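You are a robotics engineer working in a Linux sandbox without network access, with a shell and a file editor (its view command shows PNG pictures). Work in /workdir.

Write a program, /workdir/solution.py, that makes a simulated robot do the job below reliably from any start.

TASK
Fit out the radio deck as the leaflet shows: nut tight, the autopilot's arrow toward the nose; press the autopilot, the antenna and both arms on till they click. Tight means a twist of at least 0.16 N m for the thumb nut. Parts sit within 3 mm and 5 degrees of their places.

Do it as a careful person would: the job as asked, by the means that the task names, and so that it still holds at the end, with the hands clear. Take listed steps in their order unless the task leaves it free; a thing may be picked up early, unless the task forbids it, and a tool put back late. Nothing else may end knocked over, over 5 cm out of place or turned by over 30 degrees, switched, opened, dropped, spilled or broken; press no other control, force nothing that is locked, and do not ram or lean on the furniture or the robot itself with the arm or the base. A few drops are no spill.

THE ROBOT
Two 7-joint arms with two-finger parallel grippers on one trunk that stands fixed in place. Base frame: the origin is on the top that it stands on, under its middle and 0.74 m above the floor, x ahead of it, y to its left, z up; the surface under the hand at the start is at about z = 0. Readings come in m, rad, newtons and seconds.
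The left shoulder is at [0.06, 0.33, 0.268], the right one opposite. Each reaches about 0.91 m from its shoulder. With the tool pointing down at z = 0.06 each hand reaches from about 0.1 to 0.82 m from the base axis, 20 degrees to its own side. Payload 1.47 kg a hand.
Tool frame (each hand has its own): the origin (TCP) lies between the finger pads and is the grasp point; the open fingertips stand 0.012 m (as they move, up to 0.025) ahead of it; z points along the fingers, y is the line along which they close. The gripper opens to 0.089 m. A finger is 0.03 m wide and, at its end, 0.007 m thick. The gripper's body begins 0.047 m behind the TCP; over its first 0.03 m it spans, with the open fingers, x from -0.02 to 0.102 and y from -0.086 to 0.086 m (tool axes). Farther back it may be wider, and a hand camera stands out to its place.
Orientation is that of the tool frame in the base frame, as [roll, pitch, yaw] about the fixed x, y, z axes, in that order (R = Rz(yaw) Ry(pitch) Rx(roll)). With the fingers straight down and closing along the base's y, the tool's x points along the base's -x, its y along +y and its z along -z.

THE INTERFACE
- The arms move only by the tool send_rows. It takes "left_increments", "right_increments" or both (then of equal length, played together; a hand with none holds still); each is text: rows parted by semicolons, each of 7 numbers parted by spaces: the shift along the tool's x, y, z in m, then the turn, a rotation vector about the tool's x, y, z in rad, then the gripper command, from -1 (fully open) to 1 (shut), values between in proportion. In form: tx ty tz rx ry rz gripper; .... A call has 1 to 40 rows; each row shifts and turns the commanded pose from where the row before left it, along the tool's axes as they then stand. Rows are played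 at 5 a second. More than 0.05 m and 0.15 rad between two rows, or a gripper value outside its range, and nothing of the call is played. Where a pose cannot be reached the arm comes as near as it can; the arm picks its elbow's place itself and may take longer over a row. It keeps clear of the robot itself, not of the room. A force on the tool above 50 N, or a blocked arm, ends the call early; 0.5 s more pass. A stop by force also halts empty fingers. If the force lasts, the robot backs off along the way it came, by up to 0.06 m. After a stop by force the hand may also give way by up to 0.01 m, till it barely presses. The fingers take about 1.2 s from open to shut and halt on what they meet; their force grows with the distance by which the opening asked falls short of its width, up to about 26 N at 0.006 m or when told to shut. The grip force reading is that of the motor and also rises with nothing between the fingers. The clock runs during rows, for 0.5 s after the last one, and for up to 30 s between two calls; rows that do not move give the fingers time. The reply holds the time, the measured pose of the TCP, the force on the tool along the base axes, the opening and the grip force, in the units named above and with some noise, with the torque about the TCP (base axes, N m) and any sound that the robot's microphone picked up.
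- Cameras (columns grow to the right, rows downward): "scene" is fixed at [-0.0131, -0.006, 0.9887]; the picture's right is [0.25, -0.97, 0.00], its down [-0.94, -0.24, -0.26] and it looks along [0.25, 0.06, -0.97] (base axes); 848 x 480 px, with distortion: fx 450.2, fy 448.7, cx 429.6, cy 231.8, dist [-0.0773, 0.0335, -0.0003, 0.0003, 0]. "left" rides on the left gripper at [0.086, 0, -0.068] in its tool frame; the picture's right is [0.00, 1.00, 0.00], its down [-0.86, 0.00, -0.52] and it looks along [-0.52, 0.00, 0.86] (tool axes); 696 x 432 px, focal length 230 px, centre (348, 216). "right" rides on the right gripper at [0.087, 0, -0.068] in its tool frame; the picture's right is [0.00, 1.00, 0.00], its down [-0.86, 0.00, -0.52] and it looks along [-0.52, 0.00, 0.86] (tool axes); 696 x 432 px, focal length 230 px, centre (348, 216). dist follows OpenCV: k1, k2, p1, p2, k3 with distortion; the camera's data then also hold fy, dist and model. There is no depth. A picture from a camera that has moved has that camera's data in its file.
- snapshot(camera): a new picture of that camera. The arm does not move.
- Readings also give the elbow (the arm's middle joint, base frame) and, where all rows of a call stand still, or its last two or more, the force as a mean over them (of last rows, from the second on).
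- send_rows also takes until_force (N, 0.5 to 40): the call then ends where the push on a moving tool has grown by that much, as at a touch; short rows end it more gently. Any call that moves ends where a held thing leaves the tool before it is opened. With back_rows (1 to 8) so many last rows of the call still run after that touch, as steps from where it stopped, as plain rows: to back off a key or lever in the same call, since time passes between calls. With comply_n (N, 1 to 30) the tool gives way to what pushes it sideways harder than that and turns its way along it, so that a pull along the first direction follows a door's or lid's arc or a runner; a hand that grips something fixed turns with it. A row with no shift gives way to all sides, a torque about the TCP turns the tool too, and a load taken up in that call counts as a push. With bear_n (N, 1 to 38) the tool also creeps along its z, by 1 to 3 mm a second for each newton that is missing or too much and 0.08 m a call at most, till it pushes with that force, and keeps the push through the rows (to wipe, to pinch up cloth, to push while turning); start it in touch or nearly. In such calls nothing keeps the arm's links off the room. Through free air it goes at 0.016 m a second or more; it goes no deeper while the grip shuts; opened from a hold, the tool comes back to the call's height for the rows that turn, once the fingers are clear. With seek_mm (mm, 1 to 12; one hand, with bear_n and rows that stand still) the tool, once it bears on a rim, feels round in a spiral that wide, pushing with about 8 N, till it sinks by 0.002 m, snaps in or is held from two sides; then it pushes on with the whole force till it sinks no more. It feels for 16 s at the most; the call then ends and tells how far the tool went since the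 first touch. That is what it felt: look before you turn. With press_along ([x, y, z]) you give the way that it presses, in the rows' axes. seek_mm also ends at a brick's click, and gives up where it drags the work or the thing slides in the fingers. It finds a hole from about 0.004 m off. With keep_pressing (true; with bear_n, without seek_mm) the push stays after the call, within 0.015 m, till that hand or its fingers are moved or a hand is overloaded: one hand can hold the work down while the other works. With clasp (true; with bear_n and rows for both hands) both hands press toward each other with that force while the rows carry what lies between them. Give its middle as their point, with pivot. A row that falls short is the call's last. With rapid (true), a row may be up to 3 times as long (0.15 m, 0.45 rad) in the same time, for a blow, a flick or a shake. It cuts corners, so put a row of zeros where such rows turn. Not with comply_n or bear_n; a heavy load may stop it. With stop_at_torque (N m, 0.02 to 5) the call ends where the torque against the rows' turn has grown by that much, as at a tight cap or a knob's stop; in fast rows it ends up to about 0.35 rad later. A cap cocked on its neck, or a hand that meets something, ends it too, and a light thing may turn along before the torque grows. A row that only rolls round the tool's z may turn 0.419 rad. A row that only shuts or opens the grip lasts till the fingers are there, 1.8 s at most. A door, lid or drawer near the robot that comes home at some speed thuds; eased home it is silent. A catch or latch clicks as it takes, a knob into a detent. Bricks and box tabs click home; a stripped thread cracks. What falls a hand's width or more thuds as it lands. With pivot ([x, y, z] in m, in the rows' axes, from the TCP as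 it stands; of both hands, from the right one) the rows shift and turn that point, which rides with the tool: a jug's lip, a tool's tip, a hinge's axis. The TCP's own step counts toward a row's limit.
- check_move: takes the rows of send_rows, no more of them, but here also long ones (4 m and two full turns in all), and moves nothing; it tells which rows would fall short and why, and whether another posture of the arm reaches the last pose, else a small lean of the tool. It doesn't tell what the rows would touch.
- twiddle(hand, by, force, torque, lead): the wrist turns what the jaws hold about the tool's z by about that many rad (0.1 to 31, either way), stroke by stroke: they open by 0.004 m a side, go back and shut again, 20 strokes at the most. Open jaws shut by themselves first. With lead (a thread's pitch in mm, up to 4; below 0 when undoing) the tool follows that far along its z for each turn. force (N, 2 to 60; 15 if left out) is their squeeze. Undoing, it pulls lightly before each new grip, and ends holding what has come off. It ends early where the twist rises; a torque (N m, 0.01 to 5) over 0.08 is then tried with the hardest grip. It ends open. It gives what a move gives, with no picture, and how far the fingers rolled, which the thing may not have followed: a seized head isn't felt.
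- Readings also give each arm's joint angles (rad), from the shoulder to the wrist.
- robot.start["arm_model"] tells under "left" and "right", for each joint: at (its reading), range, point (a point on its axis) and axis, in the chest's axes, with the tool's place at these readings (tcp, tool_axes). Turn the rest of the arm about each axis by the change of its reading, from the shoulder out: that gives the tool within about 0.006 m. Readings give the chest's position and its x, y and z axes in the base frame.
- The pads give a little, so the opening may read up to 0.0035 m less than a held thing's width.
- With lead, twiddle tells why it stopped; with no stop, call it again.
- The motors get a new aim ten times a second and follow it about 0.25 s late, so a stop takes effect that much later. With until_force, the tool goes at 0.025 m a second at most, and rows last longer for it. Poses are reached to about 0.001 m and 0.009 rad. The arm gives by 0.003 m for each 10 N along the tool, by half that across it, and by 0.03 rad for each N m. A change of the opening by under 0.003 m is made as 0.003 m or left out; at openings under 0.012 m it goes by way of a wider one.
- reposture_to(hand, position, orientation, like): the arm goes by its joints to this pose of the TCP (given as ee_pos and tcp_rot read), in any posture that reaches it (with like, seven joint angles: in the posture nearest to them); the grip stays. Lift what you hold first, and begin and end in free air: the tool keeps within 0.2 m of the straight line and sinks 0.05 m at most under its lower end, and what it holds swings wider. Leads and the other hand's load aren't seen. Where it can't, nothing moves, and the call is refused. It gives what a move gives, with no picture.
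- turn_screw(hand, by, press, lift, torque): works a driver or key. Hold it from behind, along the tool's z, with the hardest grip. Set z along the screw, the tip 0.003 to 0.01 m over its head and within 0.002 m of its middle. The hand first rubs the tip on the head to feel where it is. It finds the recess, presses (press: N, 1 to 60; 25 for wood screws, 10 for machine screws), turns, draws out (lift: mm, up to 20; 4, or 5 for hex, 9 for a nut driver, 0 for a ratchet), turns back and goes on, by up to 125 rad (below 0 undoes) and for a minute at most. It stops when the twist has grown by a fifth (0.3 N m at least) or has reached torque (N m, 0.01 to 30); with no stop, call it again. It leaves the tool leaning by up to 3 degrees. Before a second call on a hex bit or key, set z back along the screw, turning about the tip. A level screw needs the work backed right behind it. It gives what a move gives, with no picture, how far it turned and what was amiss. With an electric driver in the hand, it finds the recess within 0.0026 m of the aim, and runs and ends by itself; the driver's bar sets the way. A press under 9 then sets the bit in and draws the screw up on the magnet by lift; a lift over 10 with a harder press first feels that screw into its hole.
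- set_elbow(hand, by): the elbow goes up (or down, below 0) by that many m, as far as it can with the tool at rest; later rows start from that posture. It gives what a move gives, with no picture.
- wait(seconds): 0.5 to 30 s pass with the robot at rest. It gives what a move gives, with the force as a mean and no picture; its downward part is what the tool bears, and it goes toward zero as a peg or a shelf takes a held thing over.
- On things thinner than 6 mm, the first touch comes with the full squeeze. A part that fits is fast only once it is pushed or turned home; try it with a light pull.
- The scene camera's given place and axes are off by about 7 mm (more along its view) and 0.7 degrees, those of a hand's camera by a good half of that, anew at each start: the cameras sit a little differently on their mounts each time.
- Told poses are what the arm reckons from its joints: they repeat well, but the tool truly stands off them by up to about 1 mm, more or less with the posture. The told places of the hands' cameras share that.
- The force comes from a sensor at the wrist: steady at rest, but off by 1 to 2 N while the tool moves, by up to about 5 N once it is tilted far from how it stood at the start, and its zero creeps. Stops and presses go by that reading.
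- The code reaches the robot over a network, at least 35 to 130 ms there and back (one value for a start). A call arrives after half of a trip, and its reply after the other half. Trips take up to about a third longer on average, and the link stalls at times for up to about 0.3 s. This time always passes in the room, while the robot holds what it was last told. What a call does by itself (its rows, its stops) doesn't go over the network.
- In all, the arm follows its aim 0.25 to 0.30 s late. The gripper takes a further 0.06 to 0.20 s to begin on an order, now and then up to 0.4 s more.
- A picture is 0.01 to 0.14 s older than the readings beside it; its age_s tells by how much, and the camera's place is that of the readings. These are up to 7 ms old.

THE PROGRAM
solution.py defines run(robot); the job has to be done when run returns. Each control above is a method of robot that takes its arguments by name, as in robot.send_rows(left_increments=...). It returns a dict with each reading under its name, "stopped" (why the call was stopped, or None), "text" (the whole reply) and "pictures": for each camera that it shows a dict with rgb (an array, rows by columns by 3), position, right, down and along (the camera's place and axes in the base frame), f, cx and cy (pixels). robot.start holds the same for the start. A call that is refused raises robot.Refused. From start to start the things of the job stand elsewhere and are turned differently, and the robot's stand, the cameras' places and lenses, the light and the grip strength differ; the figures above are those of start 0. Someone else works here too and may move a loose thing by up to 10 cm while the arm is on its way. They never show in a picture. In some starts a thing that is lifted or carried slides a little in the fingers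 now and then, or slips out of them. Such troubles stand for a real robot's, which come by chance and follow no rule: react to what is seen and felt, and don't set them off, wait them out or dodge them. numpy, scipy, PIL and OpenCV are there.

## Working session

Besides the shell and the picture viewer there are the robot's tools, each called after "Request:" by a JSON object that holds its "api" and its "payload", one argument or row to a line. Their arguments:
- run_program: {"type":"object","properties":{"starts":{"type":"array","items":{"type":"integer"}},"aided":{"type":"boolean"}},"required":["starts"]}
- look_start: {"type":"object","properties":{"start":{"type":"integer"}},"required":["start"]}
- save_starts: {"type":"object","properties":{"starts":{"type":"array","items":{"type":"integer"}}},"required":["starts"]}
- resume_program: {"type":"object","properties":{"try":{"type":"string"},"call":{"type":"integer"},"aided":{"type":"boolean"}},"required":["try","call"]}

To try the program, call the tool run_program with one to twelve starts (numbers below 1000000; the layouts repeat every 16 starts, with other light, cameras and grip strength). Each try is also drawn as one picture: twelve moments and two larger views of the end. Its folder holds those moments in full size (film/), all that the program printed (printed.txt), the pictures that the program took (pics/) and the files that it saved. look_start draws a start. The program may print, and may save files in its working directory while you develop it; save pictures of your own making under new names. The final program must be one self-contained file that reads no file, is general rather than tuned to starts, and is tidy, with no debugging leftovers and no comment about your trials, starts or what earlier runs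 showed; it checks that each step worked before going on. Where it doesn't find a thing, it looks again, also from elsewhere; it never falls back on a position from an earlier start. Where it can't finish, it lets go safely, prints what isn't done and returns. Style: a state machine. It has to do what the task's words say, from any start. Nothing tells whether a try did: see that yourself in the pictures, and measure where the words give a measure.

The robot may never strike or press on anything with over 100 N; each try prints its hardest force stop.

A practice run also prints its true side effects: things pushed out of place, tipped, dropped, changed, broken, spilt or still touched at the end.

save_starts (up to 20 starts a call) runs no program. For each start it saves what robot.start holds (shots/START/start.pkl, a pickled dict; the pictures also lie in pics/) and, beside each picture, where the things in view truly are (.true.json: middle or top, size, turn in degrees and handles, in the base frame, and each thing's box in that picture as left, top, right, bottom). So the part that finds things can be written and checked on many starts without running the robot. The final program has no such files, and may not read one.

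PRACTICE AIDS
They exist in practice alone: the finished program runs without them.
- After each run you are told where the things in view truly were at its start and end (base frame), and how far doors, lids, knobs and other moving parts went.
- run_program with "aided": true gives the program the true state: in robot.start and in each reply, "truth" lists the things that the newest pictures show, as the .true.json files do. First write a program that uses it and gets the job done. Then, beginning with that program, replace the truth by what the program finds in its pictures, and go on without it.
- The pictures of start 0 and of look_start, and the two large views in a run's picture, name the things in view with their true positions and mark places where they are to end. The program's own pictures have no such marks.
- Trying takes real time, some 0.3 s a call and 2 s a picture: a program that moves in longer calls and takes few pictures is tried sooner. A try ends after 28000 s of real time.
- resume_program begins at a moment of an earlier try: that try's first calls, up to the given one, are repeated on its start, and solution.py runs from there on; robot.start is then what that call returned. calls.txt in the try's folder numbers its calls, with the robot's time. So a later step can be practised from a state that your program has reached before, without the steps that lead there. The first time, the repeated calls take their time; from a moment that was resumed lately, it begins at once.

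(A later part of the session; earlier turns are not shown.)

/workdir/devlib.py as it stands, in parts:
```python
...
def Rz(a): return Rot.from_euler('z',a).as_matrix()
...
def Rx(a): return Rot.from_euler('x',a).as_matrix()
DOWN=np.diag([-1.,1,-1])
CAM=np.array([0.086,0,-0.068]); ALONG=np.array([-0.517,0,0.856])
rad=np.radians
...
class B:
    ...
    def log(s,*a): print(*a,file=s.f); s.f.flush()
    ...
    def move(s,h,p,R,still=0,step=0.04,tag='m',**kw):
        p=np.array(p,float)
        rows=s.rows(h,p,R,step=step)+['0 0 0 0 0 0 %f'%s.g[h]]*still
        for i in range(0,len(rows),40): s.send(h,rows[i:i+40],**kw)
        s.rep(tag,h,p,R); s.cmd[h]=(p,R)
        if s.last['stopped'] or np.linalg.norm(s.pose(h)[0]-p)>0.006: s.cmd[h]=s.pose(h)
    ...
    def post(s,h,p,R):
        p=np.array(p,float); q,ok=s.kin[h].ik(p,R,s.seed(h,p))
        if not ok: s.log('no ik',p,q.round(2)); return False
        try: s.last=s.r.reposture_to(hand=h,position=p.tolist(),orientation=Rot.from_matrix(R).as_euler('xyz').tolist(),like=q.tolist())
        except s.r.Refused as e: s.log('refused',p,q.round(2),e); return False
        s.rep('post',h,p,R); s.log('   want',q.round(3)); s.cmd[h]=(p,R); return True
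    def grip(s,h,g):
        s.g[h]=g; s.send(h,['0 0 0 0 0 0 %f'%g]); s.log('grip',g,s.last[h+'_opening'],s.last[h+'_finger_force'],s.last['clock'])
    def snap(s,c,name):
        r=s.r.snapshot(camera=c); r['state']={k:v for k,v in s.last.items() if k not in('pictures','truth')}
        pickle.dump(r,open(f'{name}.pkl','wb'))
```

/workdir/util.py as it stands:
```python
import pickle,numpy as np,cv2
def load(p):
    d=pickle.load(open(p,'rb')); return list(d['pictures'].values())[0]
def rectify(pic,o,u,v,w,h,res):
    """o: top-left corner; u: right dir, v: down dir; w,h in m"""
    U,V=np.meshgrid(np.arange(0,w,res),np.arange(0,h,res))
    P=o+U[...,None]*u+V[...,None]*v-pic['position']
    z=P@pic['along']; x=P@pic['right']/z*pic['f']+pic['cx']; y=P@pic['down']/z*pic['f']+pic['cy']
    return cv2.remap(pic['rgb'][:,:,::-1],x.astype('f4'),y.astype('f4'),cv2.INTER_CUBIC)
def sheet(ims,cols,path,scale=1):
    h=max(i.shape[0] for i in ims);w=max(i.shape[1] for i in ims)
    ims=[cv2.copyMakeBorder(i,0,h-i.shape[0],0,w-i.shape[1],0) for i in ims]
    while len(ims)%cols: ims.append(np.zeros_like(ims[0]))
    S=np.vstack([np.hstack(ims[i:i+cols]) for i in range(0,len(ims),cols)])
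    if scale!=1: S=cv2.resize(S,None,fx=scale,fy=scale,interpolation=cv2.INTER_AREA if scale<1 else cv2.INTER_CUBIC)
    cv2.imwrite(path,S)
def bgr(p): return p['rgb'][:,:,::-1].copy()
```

```bash
cd /workdir; cut -c1-220 $(ls -d runs/*_start* | tail -1)/log.txt
```

```text
post l [0.1  0.73 0.3 ] err [ 0.  -0.2  0.3] [1. 2. 1.] None 1.4 [0.0, 0.0, 0.0] [-1.499, -0.262, 0.026, 2.107, 0.005, 1.297, 2.016]
   want [-1.471 -0.261  0.     2.105  0.     1.298  2.019]
post r [0.33 0.05 0.2 ] err [-0.1  0.1  0.8] [ 0. -2.  1.] None 4.2 [0.1, 0.0, 0.4] [0.695, 0.017, 0.262, 2.103, -0.007, 1.021, -0.614]
   want [ 0.953  0.018  0.     2.104  0.     1.02  -0.618]
clock: 4.2
left_ee_pos: [0.0996, 0.7298, 0.3003]
left_tcp_rot: [3.14, 0.0, -2.795]
left_ft_force: [0.0, 0.2, 0.0]
left_torque: [-0.02, 0.0, 0.0]
left_opening: 0.0888
left_finger_force: 0.0
left_joint 
m r [0.33 0.05 0.2 ] err [ 0.1 -0.1  0.5] [ 0. -2.  3.] None 5.4 [0.0, -0.1, 0.0] 
m r [0.33  0.05  0.198] err [ 0.  -0.3  0.2] [ 0. -2.  3.] None 6.5 [0.1, -0.1, 0.0] 
m r [0.33  0.05  0.196] err [ 0.  -0.3  0.1] [ 0. -2.  3.] None 7.5 [0.0, -0.1, -0.2] 
m r [0.33  0.05  0.194] err [ 0.  -0.2  0.1] [ 0. -2.  3.] None 8.5 [0.0, 0.1, 0.0] 
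m r [0.33  0.05  0.192] err [ 0.  -0.3  0.1] [ 0. -2.  3.] None 9.5 [-0.1, -0.1, 0.0] 
m r [0.33 0.05 0.19] err [ 0.  -0.2  0.2] [ 0. -1.  3.] None 10.6 [-0.1, -0.2, 0.3] 
m r [0.33  0.05  0.188] err [ 0.2 -0.2 -0.1] [ 0. -2.  3.] None 11.6 [-0.3, -0.2, -0.1] 
m r [0.33  0.05  0.186] err [ 0.  -0.3  0. ] [ 0. -2.  3.] None 12.6 [-0.1, -0.2, 0.1] 
m r [0.33  0.05  0.184] err [ 0.  -0.1  0.1] [ 0. -2.  3.] None 13.6 [0.0, -0.1, 0.1] 
m r [0.33  0.05  0.174] err [ 0.1 -0.2  0. ] [ 0. -2.  3.] None 14.7 [0.0, -0.1, 0.1] 
m r [0.33  0.05  0.164] err [-0.2 -0.7 -0.3] [ 0. -1.  3.] None 15.7 [0.0, -0.3, 0.1] 
m r [0.33  0.05  0.154] err [ 0.4 -0.1  0.1] [ 0. -2.  3.] None 16.7 [-0.1, -0.2, -0.3] 
m r [0.33  0.05  0.144] err [-0.8  0.3 -0.3] [ 0. -1.  3.] None 17.7 [-0.1, 0.0, 0.1] 
m r [0.33  0.05  0.134] err [-0.4 -0.1  0.4] [ 0. -2.  3.] None 18.7 [-0.1, -0.3, 0.1] 
m r [0.33  0.05  0.124] err [-0.1  0.2  0. ] [ 0. -2.  3.] None 19.7 [0.0, -0.1, -0.1] 
m r [0.33  0.05  0.134] err [ 0.   0.  -0.4] [ 0. -2.  3.] None 21.6 [0.2, -0.2, -0.2] 
m r [0.33  0.05  0.144] err [-0.1 -0.3 -0.1] [ 0. -2.  3.] None 23.6 [0.2, 0.1, -0.1] 
m r [0.33  0.05  0.154] err [0.3 0.  0.4] [ 0. -2.  3.] None 25.8 [-0.1, 0.1, 0.0] 
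m r [0.33  0.05  0.164] err [-0.1 -0.4  0.6] [ 0. -2.  3.] None 27.8 [-0.2, -0.1, 0.0] 
m r [0.33  0.05  0.174] err [0.1 0.3 1.1] [ 0. -2.  3.] None 29.9 [-0.1, -0.1, -0.1] 
m r [0.33  0.05  0.184] err [-0.1  0.1  0.9] [ 0. -2.  3.] None 31.9 [0.0, -0.1, 0.1] 
dither
m r [0.33  0.05  0.187] err [0.2 0.1 0.9] [ 0. -2.  3.] None 32.7 [0.0, -0.2, -0.2] 
m r [0.33  0.05  0.184] err [0.2 0.5 1.4] [ 0. -2.  3.] None 33.7 [0.0, 0.0, 0.0] 
m r [0.33  0.05  0.187] err [-0.1  0.3  1.5] [ 0. -2.  3.] None 34.5 [0.1, -0.1, -0.1] 
m r [0.33  0.05  0.184] err [ 0.1 -0.1  0.9] [ 0. -2.  3.] None 35.5 [0.0, -0.2, 0.0] 
m r [0.33  0.05  0.187] err [-0.3 -0.3  1.1] [ 0. -2.  3.] None 36.4 [0.1, 0.1, -0.1] 
m r [0.33  0.05  0.184] err [-0.3 -0.2  0.9] [ 0. -2.  3.] None 37.4 [0.1, -0.1, 0.0] 
m r [0.33  0.05  0.187] err [-0.2 -0.3  1.2] [ 0. -2.  3.] None 38.2 [0.2, 0.2, -0.3] 
m r [0.33  0.05  0.184] err [-0.2 -0.2  0.6] [ 0. -2.  3.] None 39.2 [-0.3, 0.1, 0.3] 
m r [0.33  0.05  0.187] err [-0.3 -0.4  0.7] [ 0. -2.  3.] None 40.0 [-0.1, 0.0, -0.1] 
m r [0.33  0.05  0.184] err [ 0.1 -0.2  1.2] [ 0. -2.  3.] None 41.1 [0.1, -0.1, -0.1] 
m r [0.33  0.05  0.187] err [-0.6 -0.4  1.4] [ 0. -2.  3.] None 41.9 [0.0, 0.2, 0.2] 
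m r [0.33  0.05  0.184] err [-0.3  0.   1. ] [ 0. -2.  3.] None 42.9 [0.4, -0.2, -0.1] 
until
m r [0.33  0.05  0.174] err [0.1 0.3 0.7] [ 0. -1.  3.] None 44.7 [0.0, 0.0, -0.2] 
m r [0.33  0.05  0.164] err [ 0.  -0.1  0.7] [ 0. -2.  3.] None 46.6 [0.0, 0.1, 0.0] 
m r [0.33  0.05  0.154] err [-0.2 -0.2  0.6] [ 0. -2.  3.] None 48.4 [-0.1, 0.1, 0.0] 
m r [0.33  0.05  0.144] err [-0.1 -0.3  0.2] [ 0. -1.  3.] None 50.2 [-0.1, -0.2, -0.1] 
post small
post r [0.33  0.05  0.149] err [-0.1  0.   0.1] [ 0. -2.  3.] None 51.3 [-0.1, 0.1, -0.1] [0.916, 0.086, 0.038, 2.18, -0.005, 0.876, -0.616]
   want [ 0.953  0.085 -0.     2.18   0.     0.876 -0.618]
post r [0.33  0.05  0.154] err [-0.3 -0.1  0.5] [ 0. -2.  3.] None 52.1 [-0.1, 0.0, -0.2] [0.913, 0.077, 0.042, 2.175, -0.005, 0.89, -0.616]
   want [ 0.953  0.078  0.     2.173  0.     0.891 -0.618]
post r [0.33  0.05  0.159] err [-0.1  0.   0. ] [ 0. -2.  3.] None 53.0 [-0.2, -0.3, -0.2] [0.913, 0.07, 0.042, 2.168, -0.005, 0.904, -0.616]
   want [ 0.953  0.07   0.     2.167  0.     0.905 -0.618]
post r [0.33  0.05  0.164] err [-0.3 -0.3 -0.2] [ 0. -2.  3.] None 53.8 [0.0, -0.1, 0.0] [0.911, 0.063, 0.044, 2.161, -0.005, 0.918, -0.616]
   want [ 0.953  0.063  0.     2.16   0.     0.919 -0.618]
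post r [0.33 0.05 0.25] err [0.4 0.3 0.1] [-1. -3. -2.] None 56.4 [-0.1, -0.2, 0.0] [0.895, -0.026, 0.058, 2.007, -0.002, 1.157, 0.955]
   want [ 0.953 -0.025 -0.     2.006  0.     1.161  0.953]
mv r [0.33 0.25 0.25] err [ 0.1  0.3 -0.1] [-2. -3. -0.] None 58.0 [0.6, 0.0, 0.0] [1.051, 0.627, 0.14, 1.108, -0.087, 1.412, 1.178]
mv r [ 0.23 -0.1   0.15] err [ 3.4 29.1  1.6] [-6. -3.  5.] stopped in row 10 (right hand): the arm was blocked (forearm on something outside); the commanded pose is now the measured one 61.8 [0.1, -0.1, 0.1] [0.955, -0.
mv r [0.33 0.05 0.25] err [-0.1 -0.1  0. ] [-6. -2.  5.] None 63.4 [-0.2, -0.1, 0.2] [0.918, -0.023, 0.037, 2.002, -0.003, 1.166, 0.951]
mv r [0.33 0.05 0.25] err [-0.3  0.  -0.3] [0. 2. 0.] None 65.0 [0.1, -0.6, -0.3] [0.915, -0.195, 0.267, 2.335, -0.805, 0.874, 1.677]
mv r [0.33 0.05 0.25] err [1.2 0.  0.4] [  -6.    2. -617.] stopped in row 9 (right hand): the arm was blocked; the commanded pose is now the measured one 67.3 [0.3, -0.2, -0.2] [1.302, -0.393, -0.415, 2.642, -0.522, 0.1
mv r [0.33 0.05 0.25] err [ 0.3 -0.5  1.2] [ 6. -4.  0.] None 69.8 [0.3, -0.2, -0.6] [1.255, -0.031, -0.3, 2.009, -0.01, 1.157, 0.96]
```

```bash
cd /workdir; grep blocked runs/006_start13/log.txt; python3 - <<'EOF'
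from util import *
import glob
sheet([cv2.imread('runs/002_start1/pics/000_right.png'),cv2.imread('shots/11/pics/000_right.png'),cv2.imread(sorted(glob.glob('runs/006_start13/film/*'))[-3]),cv2.imread('shots/13/pics/000_right.png')],2,'view/a.png',0.8)
EOF
```

```text
mv r [ 0.23 -0.1   0.15] err [ 3.4 29.1  1.6] [-6. -3.  5.] stopped in row 10 (right hand): the arm was blocked (forearm on something outside); the commanded pose is now the measured one 61.8 [0.1, -0.1, 0.1] [0.955, -0.443, 0.03, 2.698, 0.01, 0.888, 0.97]
mv r [0.33 0.05 0.25] err [1.2 0.  0.4] [  -6.    2. -617.] stopped in row 9 (right hand): the arm was blocked; the commanded pose is now the measured one 67.3 [0.3, -0.2, -0.2] [1.302, -0.393, -0.415, 2.642, -0.522, 0.188, 0.386]
```

View /workdir/view/a.png

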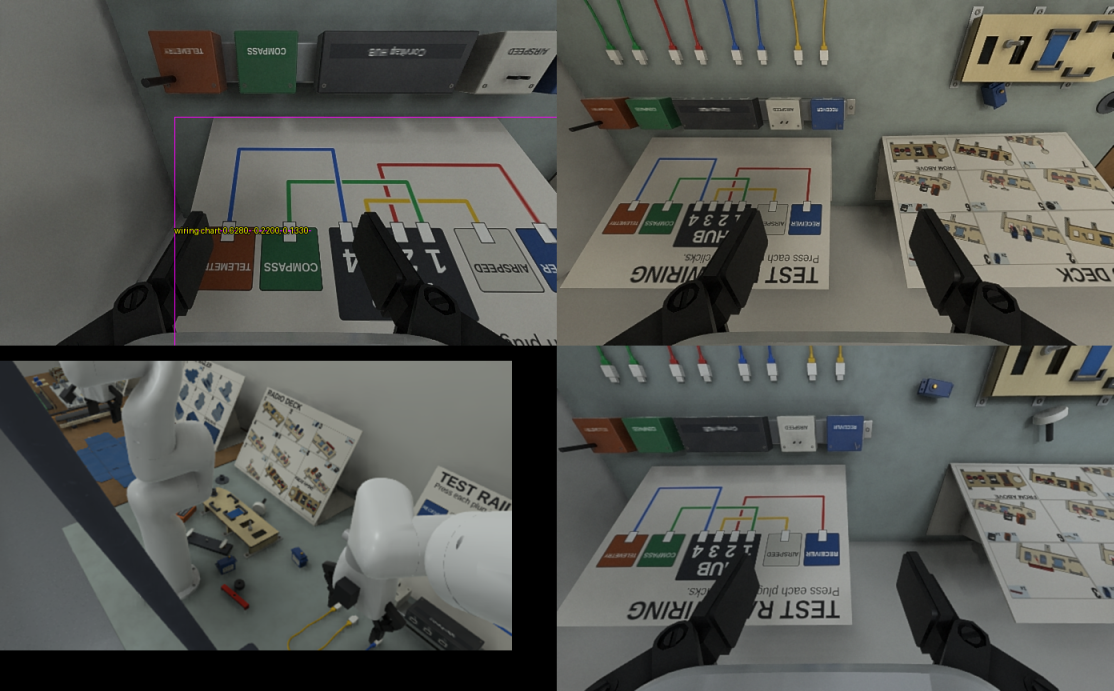

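```bash
cd /workdir
python3 - <<'EOF'
from util import *
ims=[]
for z in [0.036,0.040,0.044]:
    A=[rectify(load(f'runs/005_start0/deck{k:02d}.pkl'),np.array([0.39,0.33,z]),np.array([0,-1,0]),np.array([-1,0,0]),0.33,0.15,0.0004).astype('f4') for k in [0,4,16,20]]
    ims.append(((A[0]+A[1]+A[2]+A[3])/4*1.3).clip(0,255).astype('u1'))
sheet(ims,2,'view/a.png')
EOF
```

```text
(no output)
```

View /workdir/view/a.png

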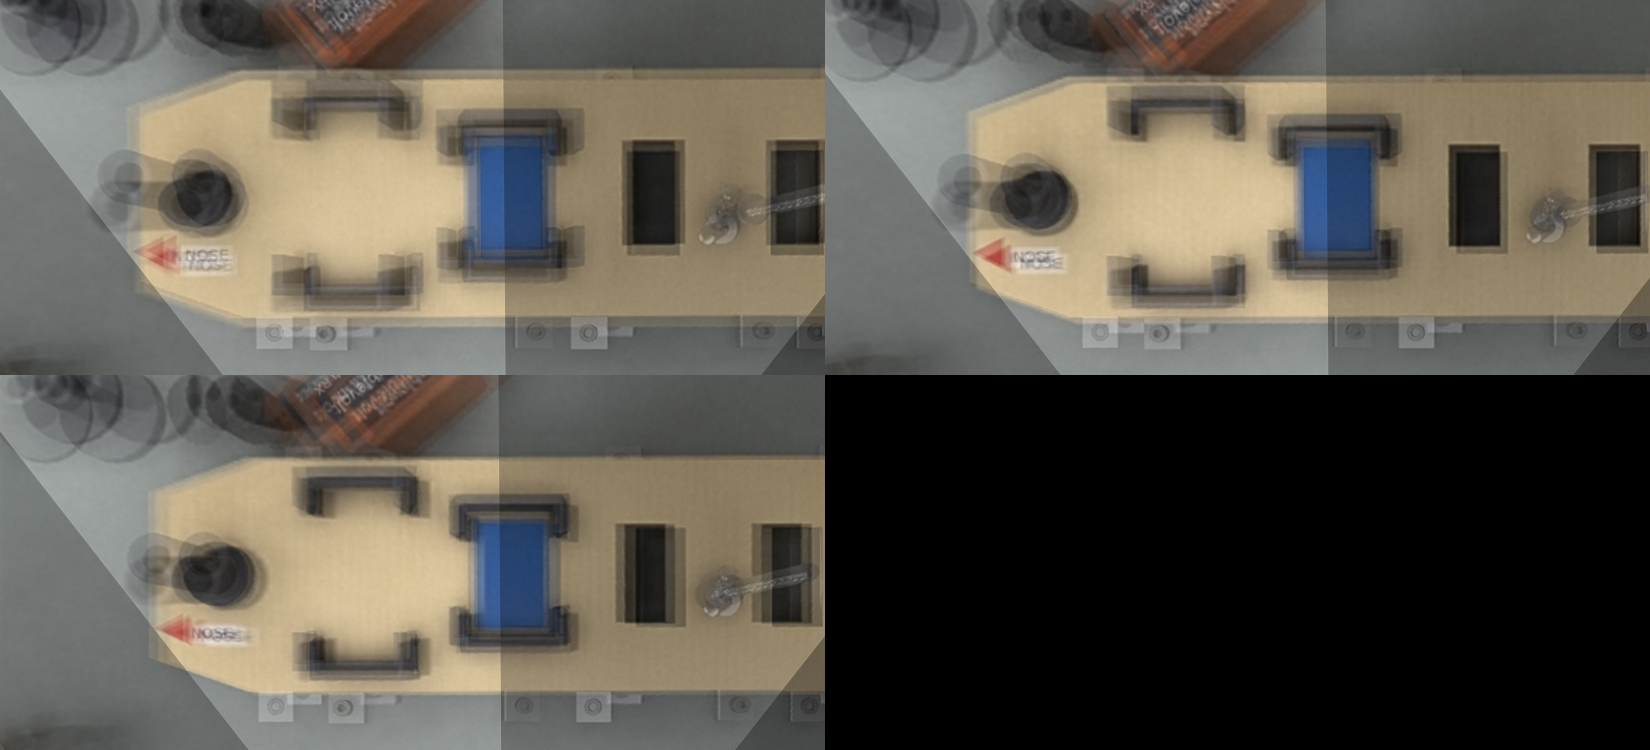

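```bash
cd /workdir; cat > solution.py <<'EOF'
import sys,json; sys.path.insert(0,'/workdir')
from devlib import *
def G(w): return 1-w/0.0445
def tip(w): return 0.012+np.interp(w,[0,0.022,0.036,0.053,0.071,0.089],[0.013,0.0125,0.0115,0.009,0.0055,0])
def run(robot):
    b=B(robot); h='left'
    T=robot.start['truth']
    def th(n,k=0): return [t for t in T if t['name']==n][k]
    RR=np.array([[0,1,0],[0,0,1],[1,0,0]],float)
    b.post('right',[0.40,-0.25,0.3],Rz(rad(-90))@DOWN)
    # deck views with left
    k=0
    for c,yaws in [((0.315,0.07,0.04),[30,90,135,180,225,270]),((0.315,0.22,0.04),[270,225,180,135,90])]:
        for y in yaws:
            R=Rz(rad(y))@DOWN
            look=R@np.array([-np.sin(0.2),0,np.cos(0.2)])
            p=np.array(c)-look*0.15-R@CAM
            if b.post(h,p+[0,0,0.05],R):
                b.move(h,p,R,still=2); b.snap(h,f'deck{k:02d}'); b.move(h,p+[0,0,0.05],R)
            k+=1
    b.post('right',[0.40,-0.35,0.3],Rz(rad(-90))@DOWN)
    for name,kk,dyaw,w,ztip in [('tail servo',0,0,0.02,0.031),('clamp bar',0,0,0.013,0.003),('servo arm',0,90,0.012,0.016),('autopilot',0,90,0.036,0.006),('thumb nut',0,-3,0.025,0.009),('battery pack',0,90,0.034,0.006)]:
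        t=th(name,kk); c=np.array(t['centre']); yaw=t['yaw']+dyaw
        az=np.degrees(np.arctan2(c[1]-0.33,c[0]-0.06))
        if abs((yaw-az+180)%360-180)<90: yaw+=180
        R=Rz(rad(yaw))@DOWN; nm=name.split()[-1]
        p=np.array([c[0],c[1],ztip+tip(w)])
        if not b.post(h,p+[0,0,0.15],R): continue
        b.grip(h,G(w+0.02))
        b.move(h,p+[0,0,0.06],R,still=2); b.snap(h,f'{nm}_hover')
        b.move(h,p,R,step=0.01,still=1,until_force=6); b.snap(h,f'{nm}_at')
        b.grip(h,1); b.snap(h,f'{nm}_grip')
        b.move(h,p+[0,0,0.15],R,step=0.02); b.log(b.last['text'][:120]); b.snap(h,f'{nm}_held')
        S=np.array([0.36,0.12,0.33])
        b.post(h,S,Rz(rad(180))@DOWN)
        cam=S+[0,-0.13,-0.03]
        b.post('right',cam-RR@CAM+[0,-0.08,-0.03],RR)
        k=0
        for dz,yaws in [(-0.03,[180,225,270]),(-0.07,[270,180,135,90])]:
            cam=S+[0,-0.085,dz]
            b.move('right',cam-RR@CAM,RR)
            for y in yaws:
                b.move(h,S,Rz(rad(y))@DOWN,still=1); b.snap('right',f'{nm}_{k}'); k+=1
        b.move('right',cam-RR@CAM+[0,-0.12,0],RR)
        b.post('right',[0.40,-0.35,0.3],Rz(rad(-90))@DOWN)
        b.post(h,p+[0,0,0.15],R)
        b.move(h,p+[0,0,0.02],R)
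        b.move(h,p,R,step=0.005,still=1,until_force=4)
        b.grip(h,G(w+0.02)); b.move(h,p+[0,0,0.15],R)
EOF
```

```text
(no output)
```

Request:
{"api": "run_program", "payload": {
  "starts": [0],
  "aided": true
}}

```text
start 0: the program ran to its end; ended at 323 s after 256 calls; force stops 0; side effects: none; picture: runs/007_start0/film.png
truly, at the start (base frame, m): tail servo middle [0.27, -0.152, 0.022], turned -102.0 degrees; tail servo middle [0.372, -0.183, 0.022], turned -96.0 degrees; clamp bar middle [0.167, -0.119, 0.007], turned 131.0 degrees; battery pack middle [0.405, 0.187, 0.01], turned 40.0 degrees; servo arm middle [0.163, 0.072, 0.019], turned -108.0 degrees; servo arm middle [0.13, -0.031, 0.019], turned -108.0 degrees; thumb nut middle [0.394, 0.255, 0.01], turned -177.0 degrees; autopilot middle [0.176, 0.139, 0.009], turned 84.0 degrees; satellite antenna middle [0.21, 0.353, 0.021], turned -147.0 degrees; antenna holder middle [0.402, 0.335, 0.01], turned -90.0 degrees; radio deck leaflet middle [0.572, 0.118, 0.133], turned -92.0 degrees; receiver box middle [0.337, 0.51, 0.009], turned 0.0 degrees; blue mailer right lid wing middle [0.342, 0.62, 0.002], turned to 0.0 degrees (shut 90.0, open 0.0); yellow lead plug middle [0.319, -0.272, 0.005], turned -90.0 degrees; blue mailer right back ear middle [0.254, 0.61, 0.002], turned to 0.0 degrees (shut 90.0, open 0.0); blue mailer right inner wall middle [0.167, 0.531, 0.002], turned to 0.0 degrees (shut 90.0, open 0.0)
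truly, at the end (base frame, m): tail servo middle [0.271, -0.152, 0.022], turned -102.0 degrees; tail servo middle [0.372, -0.183, 0.022], turned -96.0 degrees; clamp bar middle [0.167, -0.119, 0.007], turned 131.0 degrees; battery pack middle [0.406, 0.185, 0.01], turned 40.0 degrees; servo arm middle [0.163, 0.072, 0.019], turned -108.0 degrees; servo arm middle [0.13, -0.031, 0.019], turned -108.0 degrees; thumb nut middle [0.393, 0.255, 0.01], turned -177.0 degrees; autopilot middle [0.175, 0.139, 0.009], turned 84.0 degrees; satellite antenna middle [0.21, 0.353, 0.021], turned -147.0 degrees; radio deck leaflet middle [0.572, 0.118, 0.133], turned -92.0 degrees; antenna holder middle [0.402, 0.335, 0.01], turned -90.0 degrees; wiring chart middle [0.578, -0.47, 0.133], turned -90.0 degrees; yellow lead plug middle [0.319, -0.32, 0.005], turned -90.0 degrees; blue lead plug middle [0.319, -0.388, 0.005], turned -90.0 degrees; yellow lead plug middle [0.319, -0.272, 0.005], turned -90.0 degrees; blue lead plug middle [0.319, -0.436, 0.005], turned -90.0 degrees
truly, parts that move: blue mailer right lid wing turns from 90 (shut) to 0 (open) degrees: 0 at the start, 0 to 0 on the way, 0 at the end; blue mailer right back ear turns from 90 (shut) to 0 (open) degrees: 0 at the start, 0 to 0 on the way, 0 at the end; blue mailer right inner wall turns from 90 (shut) to 0 (open) degrees: 0 at the start, 0 to 0 on the way, 0 at the end
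```

```bash
cd /workdir; grep -v "None\|want" $(ls -d runs/*_start* | tail -1)/log.txt | grep -v "^left_" | cut -c1-220 | head -50
```

```text
grip 0.10112359550561789 0.0395 0.0 57.6
grip 1 0.0199 26.0 63.9
clock: 66.2
l
grip 0.10112359550561789 0.0399 0.0 100.0
grip 0.2584269662921348 0.0333 0.0 105.3
grip 1 0.0129 25.4 112.5
clock: 114.7
grip 0.2584269662921348 0.0333 0.1 147.4
grip 0.2808988764044943 0.0333 0.1 151.1
grip 1 0.0119 25.9 157.3
clock: 159.6
l
m l [0.163  0.072  0.0407] err [-0.4  0.2  0.5] [-2.  0.  0.] stopped in row 5 (left hand): the force on the tool changed by as much as was asked; the commanded pose now lies on the row's line, as far along as the tool g
grip 0.2808988764044943 0.0318 0.1 192.3
grip -0.2584269662921348 0.056 0.1 195.9
grip 1 0.036 25.9 202.1
clock: 204.4
grip -0.2584269662921348 0.056 0.0 236.1
grip -0.011235955056179803 0.0448 0.1 240.5
m l [0.394  0.255  0.0333] err [ 0.  -0.1  2.2] [-2. -2. -2.] stopped in row 7 (left hand): the force on the tool changed by as much as was asked; the commanded pose now lies on the row's line, as far along as the tool g
grip 1 0.0252 25.9 246.8
clock: 249.0
m l [0.394  0.255  0.0333] err [0.6 0.2 3.8] [4. 0. 1.] stopped in row 5 (left hand): the force on the tool changed by as much as was asked; the commanded pose now lies on the row's line, as far along as the tool got 277
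grip -0.011235955056179803 0.0451 0.0 279.0
grip -0.21348314606741603 0.0539 0.1 283.2
grip 1 0.0339 25.6 289.5
clock: 291.7
grip -0.21348314606741603 0.0542 0.0 321.7
```

```bash
cd /workdir; python3 - <<'EOF'
from util import *
def crop(p,c,r,s):
    P=c-p['position']; z=P@p['along']; x=P@p['right']/z*p['f']+p['cx']; y=P@p['down']/z*p['f']+p['cy']
    return x,y
def virt(p,c,half,n=420):
    # virtual camera looking along +Y, upright
    d=c[1]-p['position'][1]
    return rectify(p,c+np.array([-half,0,half*0.8]),np.array([1.,0,0]),np.array([0,0,-1.]),2*half,1.6*half,2*half/n)
for name,nms in [('a',['servo','bar','arm']),('b',['nut','autopilot','pack'])]:
    ims=[]
    for nm in nms:
        for k in [0,2,4,5]:
            im=virt(load(f'runs/007_start0/{nm}_{k}.pkl'),np.array([0.36,0.12,0.30]),0.05 if nm in('bar','pack','servo') else 0.035)
            ims.append(cv2.convertScaleAbs(im,alpha=1.8))
    sheet(ims,4,f'view/{name}.png')
EOF
```

```text
(no output)
```

View /workdir/view/a.png

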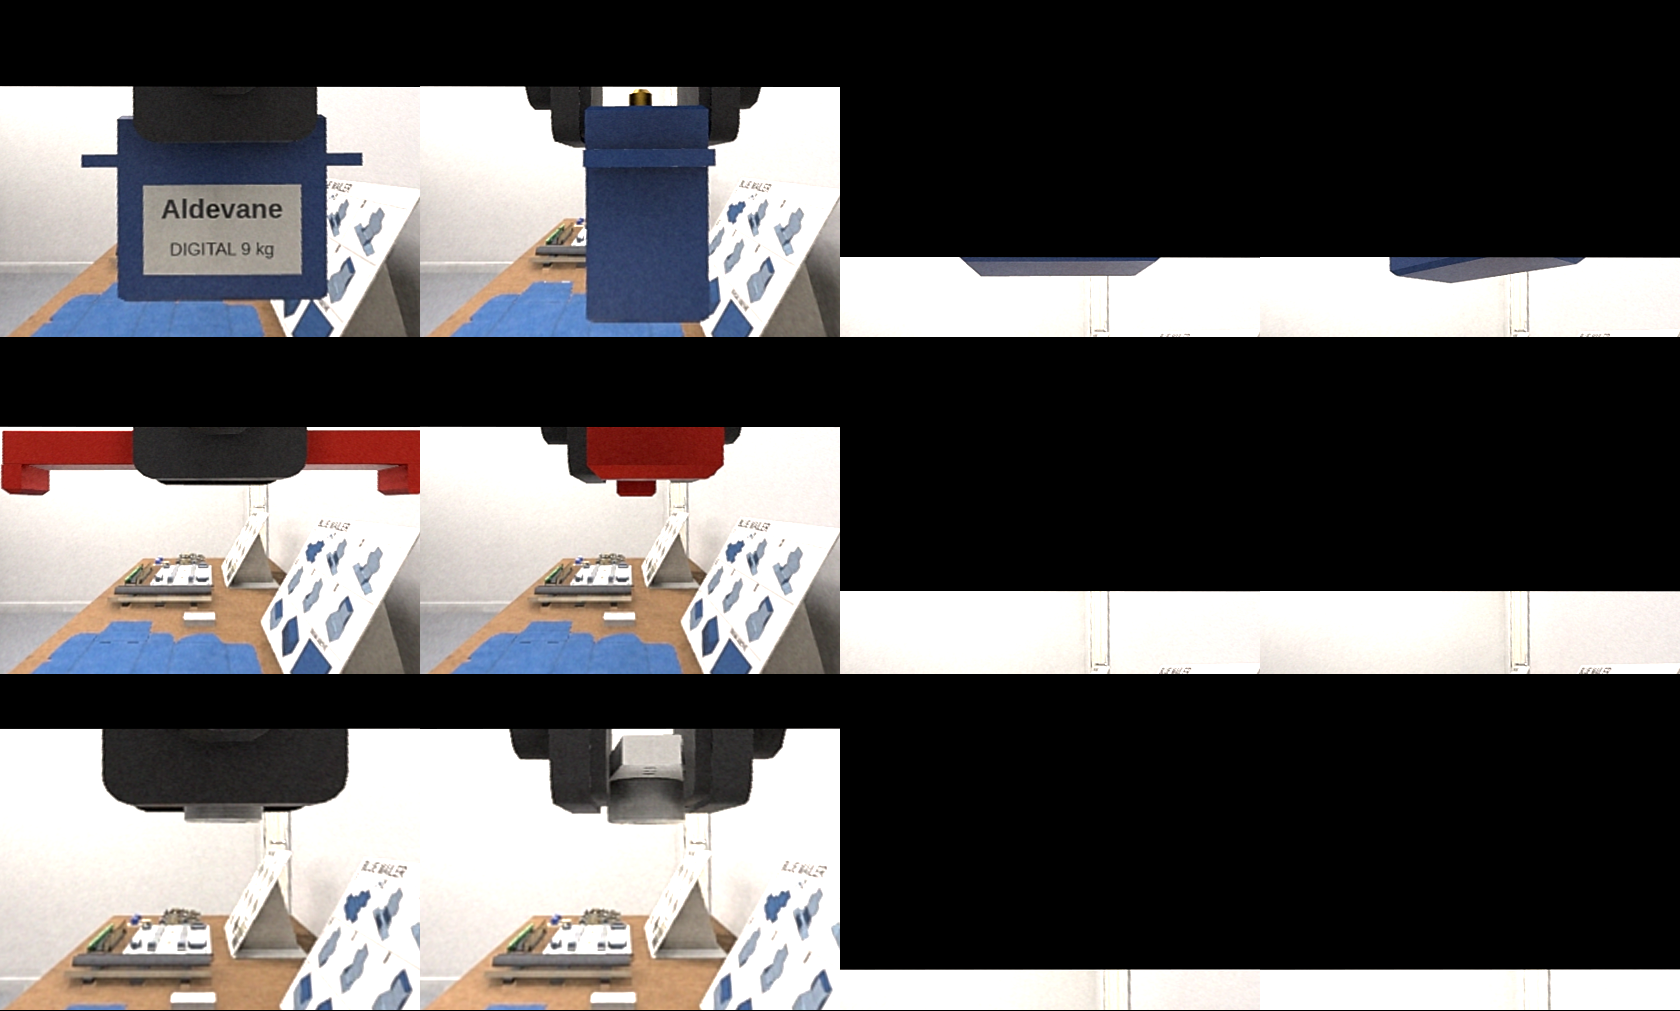

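View /workdir/view/b.png

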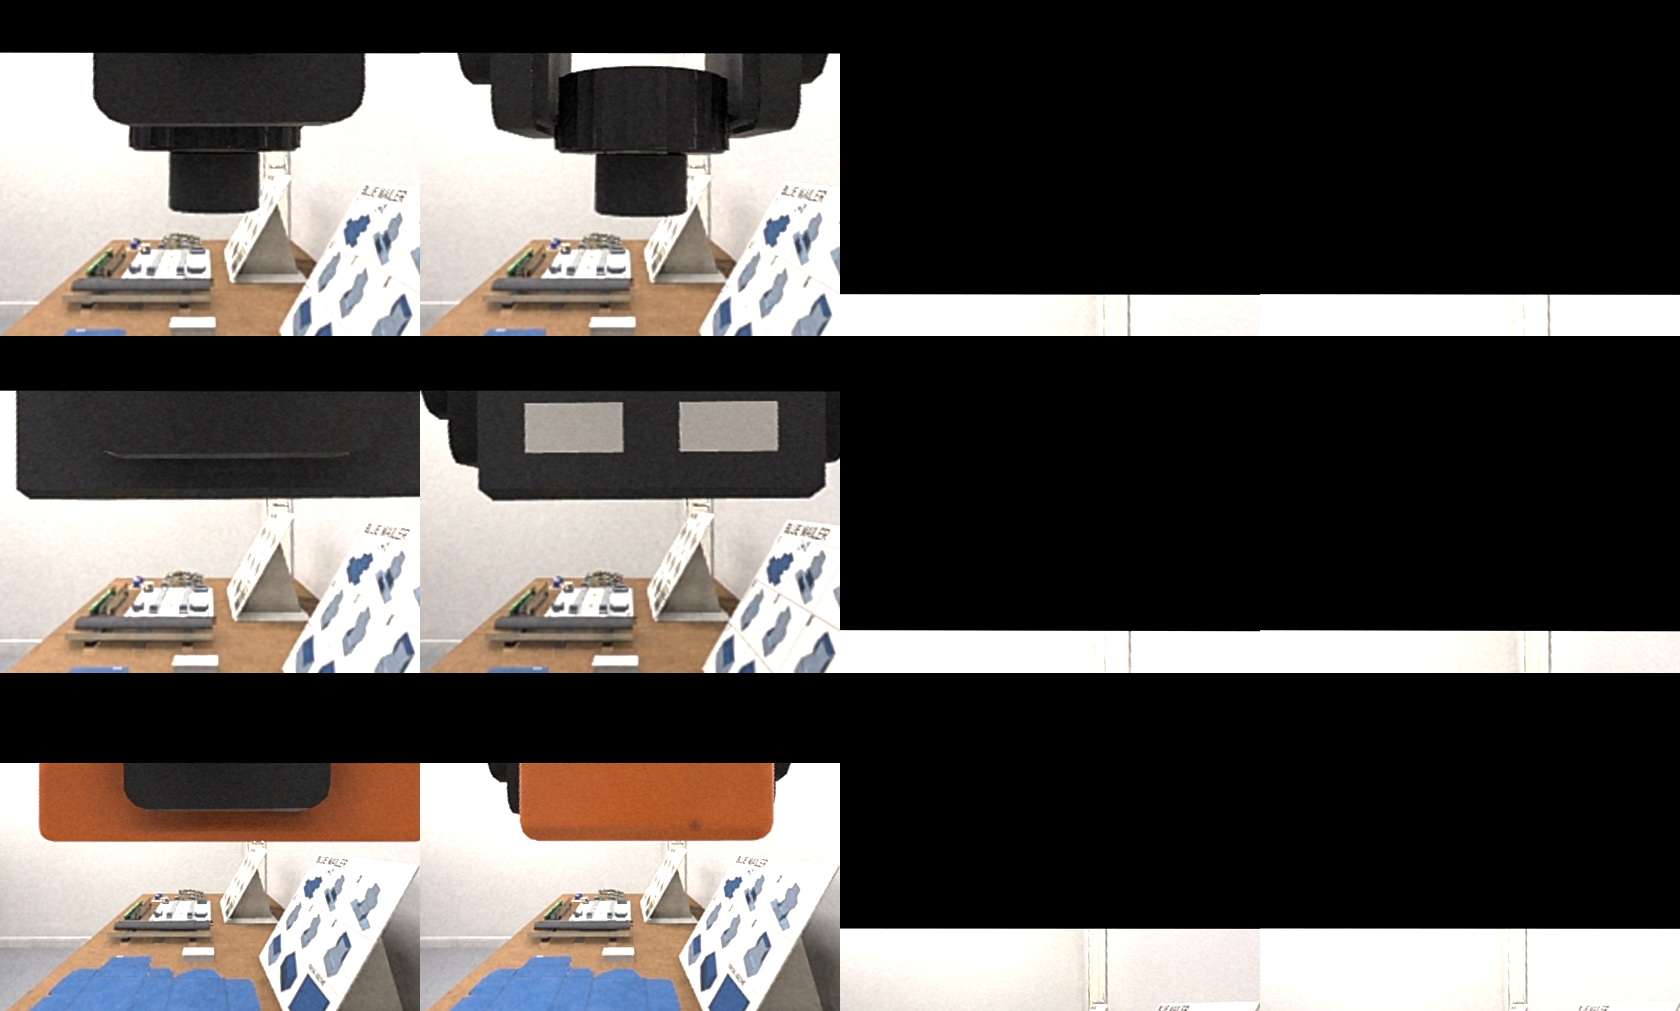

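```bash
cd /workdir; python3 - <<'EOF'
from util import *
ims=[]
for t in ['hover','held']:
  for nm in ['servo','bar','arm','nut','autopilot','pack']:
    im=bgr(load(f'runs/007_start0/{nm}_{t}.pkl'))
    im=im[110:310,258:438] if t=='hover' else im[150:350,258:438]
    ims.append(cv2.convertScaleAbs(im,alpha=1.5))
sheet(ims,6,'view/a.png',1.75)
EOF
```

```text
(no output)
```

View /workdir/view/a.png

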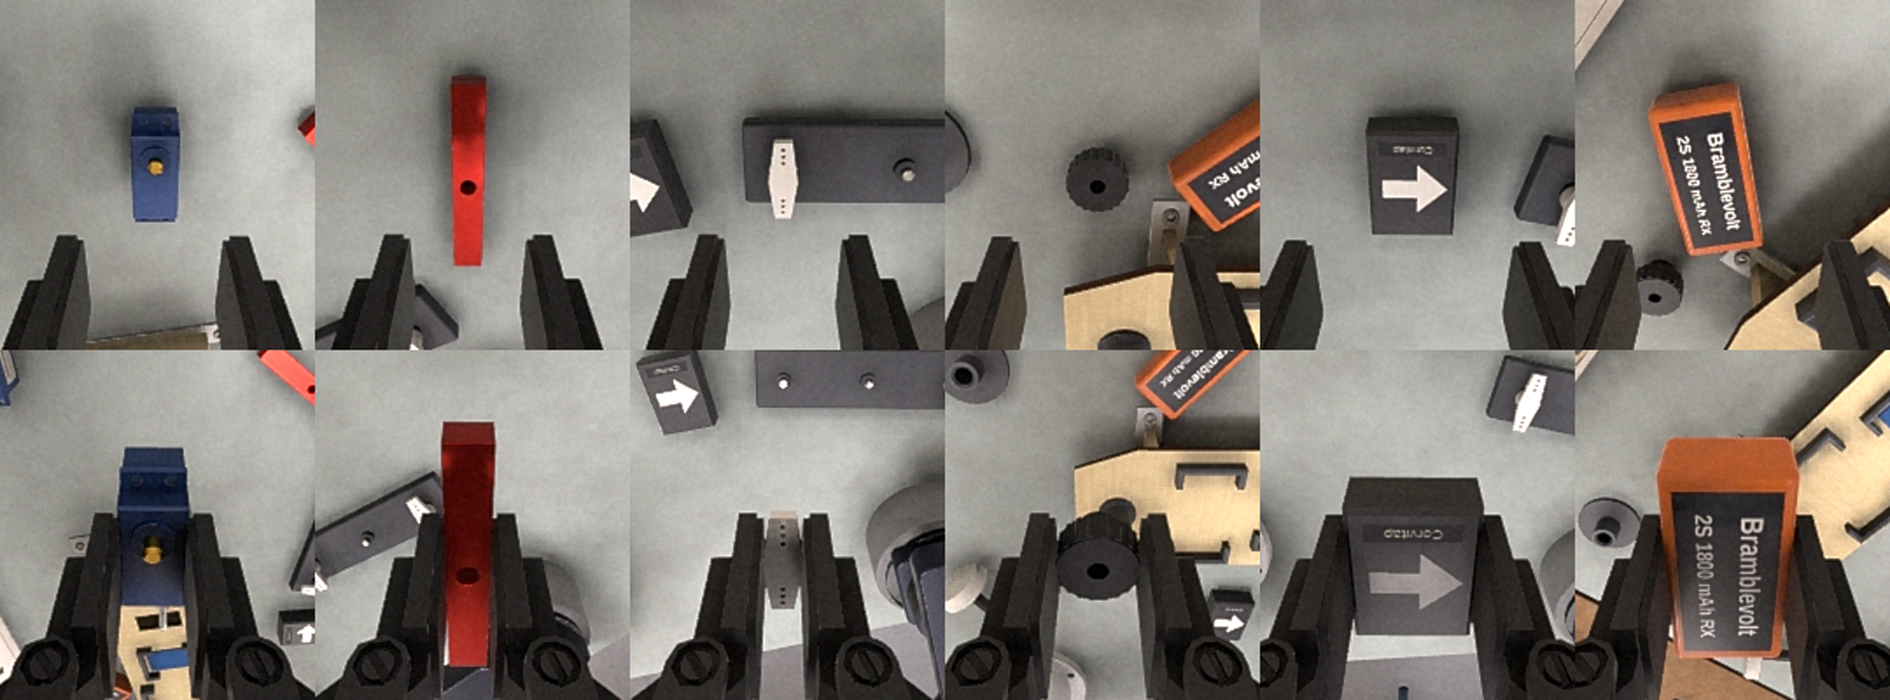

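```bash
cd /workdir; cat > solution.py <<'EOF'
import sys,json,warnings; sys.path.insert(0,'/workdir'); warnings.simplefilter('ignore')
from devlib import *
def G(w): return 1-w/0.0445
def tip(w): return 0.012+np.interp(w,[0,0.022,0.036,0.053,0.071,0.089],[0.013,0.0125,0.0115,0.009,0.0055,0])
def run(robot):
    b=B(robot); h='left'
    T=robot.start['truth']
    def th(n,k=0): return [t for t in T if t['name']==n][k]
    R0=np.array([[0,1,0],[0,0,1],[1,0,0]],float)
    RR=Rx(rad(22))@R0
    b.post('right',[0.40,-0.30,0.35],Rz(rad(-90))@DOWN)
    k=0
    for c,yaws in [((0.315,0.09,0.04),[30,90,180,270]),((0.315,0.22,0.04),[225,135])]:
        for y in yaws:
            R=Rz(rad(y))@DOWN
            look=R@np.array([-np.sin(0.2),0,np.cos(0.2)])
            p=np.array(c)-look*0.15-R@CAM
            if b.post(h,p+[0,0,0.05],R):
                b.move(h,p,R,still=2); b.snap(h,f'deck{k:02d}'); b.move(h,p+[0,0,0.05],R)
            k+=1
    S=np.array([0.36,0.12,0.36])
    b.post(h,S,Rz(rad(180))@DOWN)
    cam=S+[0,-0.26,0.07]
    b.post('right',cam-RR@CAM,RR)
    for w in [0.089,0.045,0.012]:
        b.grip(h,G(w))
        for y in [180,270] if w==0.045 else [270]:
            b.move(h,S,Rz(rad(y))@DOWN,still=1); b.snap('right',f'gripper_{y}_{int(w*1000)}')
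    b.post('right',[0.40,-0.35,0.35],Rz(rad(-90))@DOWN)
    for name,kk,dyaw,w,ztip in [('tail servo',1,0,0.02,0.031),('clamp bar',0,0,0.013,0.008),('servo arm',0,90,0.012,0.0205),('thumb nut',0,90,0.025,0.006),('satellite antenna',0,90,0.042,0.012)]:
        t=th(name,kk); c=np.array(t['centre']); yaw=t['yaw']+dyaw
        nm=name.split()[-1]
        if nm=='nut': yaw=180; c=c+[0.004,0,0]
        if nm=='antenna': yaw=90; c=c+[0,-0.020,0]
        az=np.degrees(np.arctan2(c[1]-0.33,c[0]-0.06))
        if abs((yaw-az+180)%360-180)<80: yaw+=180
        R=Rz(rad(yaw))@DOWN
        p=np.array([c[0],c[1],ztip+tip(w)])
        for k,dy in enumerate([-60,60,0]):
            Q=Rz(rad(yaw+dy))@DOWN
            if b.post(h,p+[0,0,0.15],Q):
                b.move(h,p+[0,0,0.06]-0.03*Q[:,0],Q,still=2); b.snap(h,f'{nm}_look{k}'); b.move(h,p+[0,0,0.15],Q)
        b.grip(h,G(w+0.016))
        b.move(h,p+[0,0,0.06],R,still=2); b.snap(h,f'{nm}_hover')
        b.move(h,p,R,step=0.01,still=1,until_force=4); b.snap(h,f'{nm}_at')
        b.grip(h,1); b.snap(h,f'{nm}_grip')
        b.move(h,p+[0,0,0.15],R,step=0.02); b.log(b.last['text'][:120]); b.snap(h,f'{nm}_held')
        b.post(h,S,Rz(rad(180))@DOWN)
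        cam=S+[0,-0.13,-0.03]
        b.post('right',cam-RR@CAM+[0,-0.08,-0.03],RR)
        k=0
        for dz,d,Q,yaws in [(-0.025,0.09,RR,[180,225,270]),(-0.085,0.065,Rx(rad(50))@R0,[270,180,90])]:
            cam=S+[0,-d,dz-(0.015 if nm=='servo' else 0)]
            b.move('right',cam-Q@CAM,Q)
            for y in yaws:
                b.move(h,S,Rz(rad(y))@DOWN,still=1); b.snap('right',f'{nm}_{k}'); k+=1
        b.move('right',cam-RR@CAM+[0,-0.12,0],RR)
        b.post('right',[0.40,-0.35,0.35],Rz(rad(-90))@DOWN)
        b.post(h,p+[0,0,0.15],R)
        b.move(h,p+[0,0,0.02],R)
        b.move(h,p,R,step=0.005,still=1,until_force=4)
        b.grip(h,G(w+0.016)); b.move(h,p+[0,0,0.15],R)
EOF
```

```text
(no output)
```

Request:
{"api": "run_program", "payload": {
  "starts": [4],
  "aided": true
}}

```text
start 4: the program ran to its end; ended at 358 s after 259 calls; force stops 0; side effects: none; picture: runs/008_start4/film.png
truly, at the start (base frame, m): tail servo middle [0.12, 0.021, 0.022], turned -80.0 degrees; tail servo middle [0.312, -0.219, 0.022], turned -42.0 degrees; clamp bar middle [0.255, -0.101, 0.007], turned 158.0 degrees; battery pack middle [0.08, 0.164, 0.01], turned -166.0 degrees; servo arm middle [0.205, 0.095, 0.019], turned -98.0 degrees; servo arm middle [0.189, -0.012, 0.019], turned -98.0 degrees; thumb nut middle [0.397, 0.221, 0.012], turned -95.0 degrees; autopilot middle [0.273, 0.335, 0.009], turned -162.0 degrees; satellite antenna middle [0.506, 0.372, 0.021], turned 90.0 degrees; radio deck leaflet middle [0.572, 0.03, 0.133], turned -92.0 degrees; antenna holder middle [0.402, 0.335, 0.01], turned -90.0 degrees; receiver box middle [0.337, 0.51, 0.009], turned 0.0 degrees; peg strip middle [0.197, 0.041, 0.01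], turned -98.0 degrees; blue mailer right lid wing middle [0.342, 0.62, 0.002], turned to 0.0 degrees (shut 90.0, open 0.0); blue mailer right back ear middle [0.253, 0.61, 0.002], turned to 0.0 degrees (shut 90.0, open 0.0); blue mailer right inner wall middle [0.167, 0.531, 0.002], turned to 0.0 degrees (shut 90.0, open 0.0)
truly, at the end (base frame, m): tail servo middle [0.12, 0.021, 0.022], turned -80.0 degrees; tail servo middle [0.312, -0.219, 0.022], turned -42.0 degrees; clamp bar middle [0.255, -0.101, 0.007], turned 158.0 degrees; battery pack middle [0.08, 0.164, 0.01], turned -166.0 degrees; servo arm middle [0.205, 0.094, 0.019], turned -98.0 degrees; servo arm middle [0.189, -0.012, 0.019], turned -98.0 degrees; thumb nut middle [0.397, 0.221, 0.012], turned -90.0 degrees; autopilot middle [0.273, 0.335, 0.009], turned -162.0 degrees; satellite antenna middle [0.509, 0.372, 0.021], turned 0.0 degrees; antenna holder middle [0.402, 0.335, 0.01], turned -90.0 degrees; receiver box middle [0.337, 0.51, 0.009], turned 0.0 degrees; wiring chart middle [0.578, -0.47, 0.133], turned -90.0 degrees; radio deck leaflet middle [0.572, 0.03, 0.133], turned -92.0 degrees; yellow lead plug middle [0.319, -0.32, 0.005], turned -90.0 degrees; blue lead plug middle [0.319, -0.388, 0.005], turned -90.0 degrees; yellow lead plug middle [0.319, -0.272, 0.005], turned -90.0 degrees
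truly, parts that move: blue mailer right lid wing turns from 90 (shut) to 0 (open) degrees: 0 at the start, 0 to 0 on the way, 0 at the end; blue mailer right back ear turns from 90 (shut) to 0 (open) degrees: 0 at the start, 0 to 0 on the way, 0 at the end; blue mailer right inner wall turns from 90 (shut) to 0 (open) degrees: 0 at the start, 0 to 0 on the way, 0 at the end; blue mailer right wall top turns from 90 (shut) to 0 (open) degrees: 0 at the start, 0 to 0 on the way, 0 at the end
```

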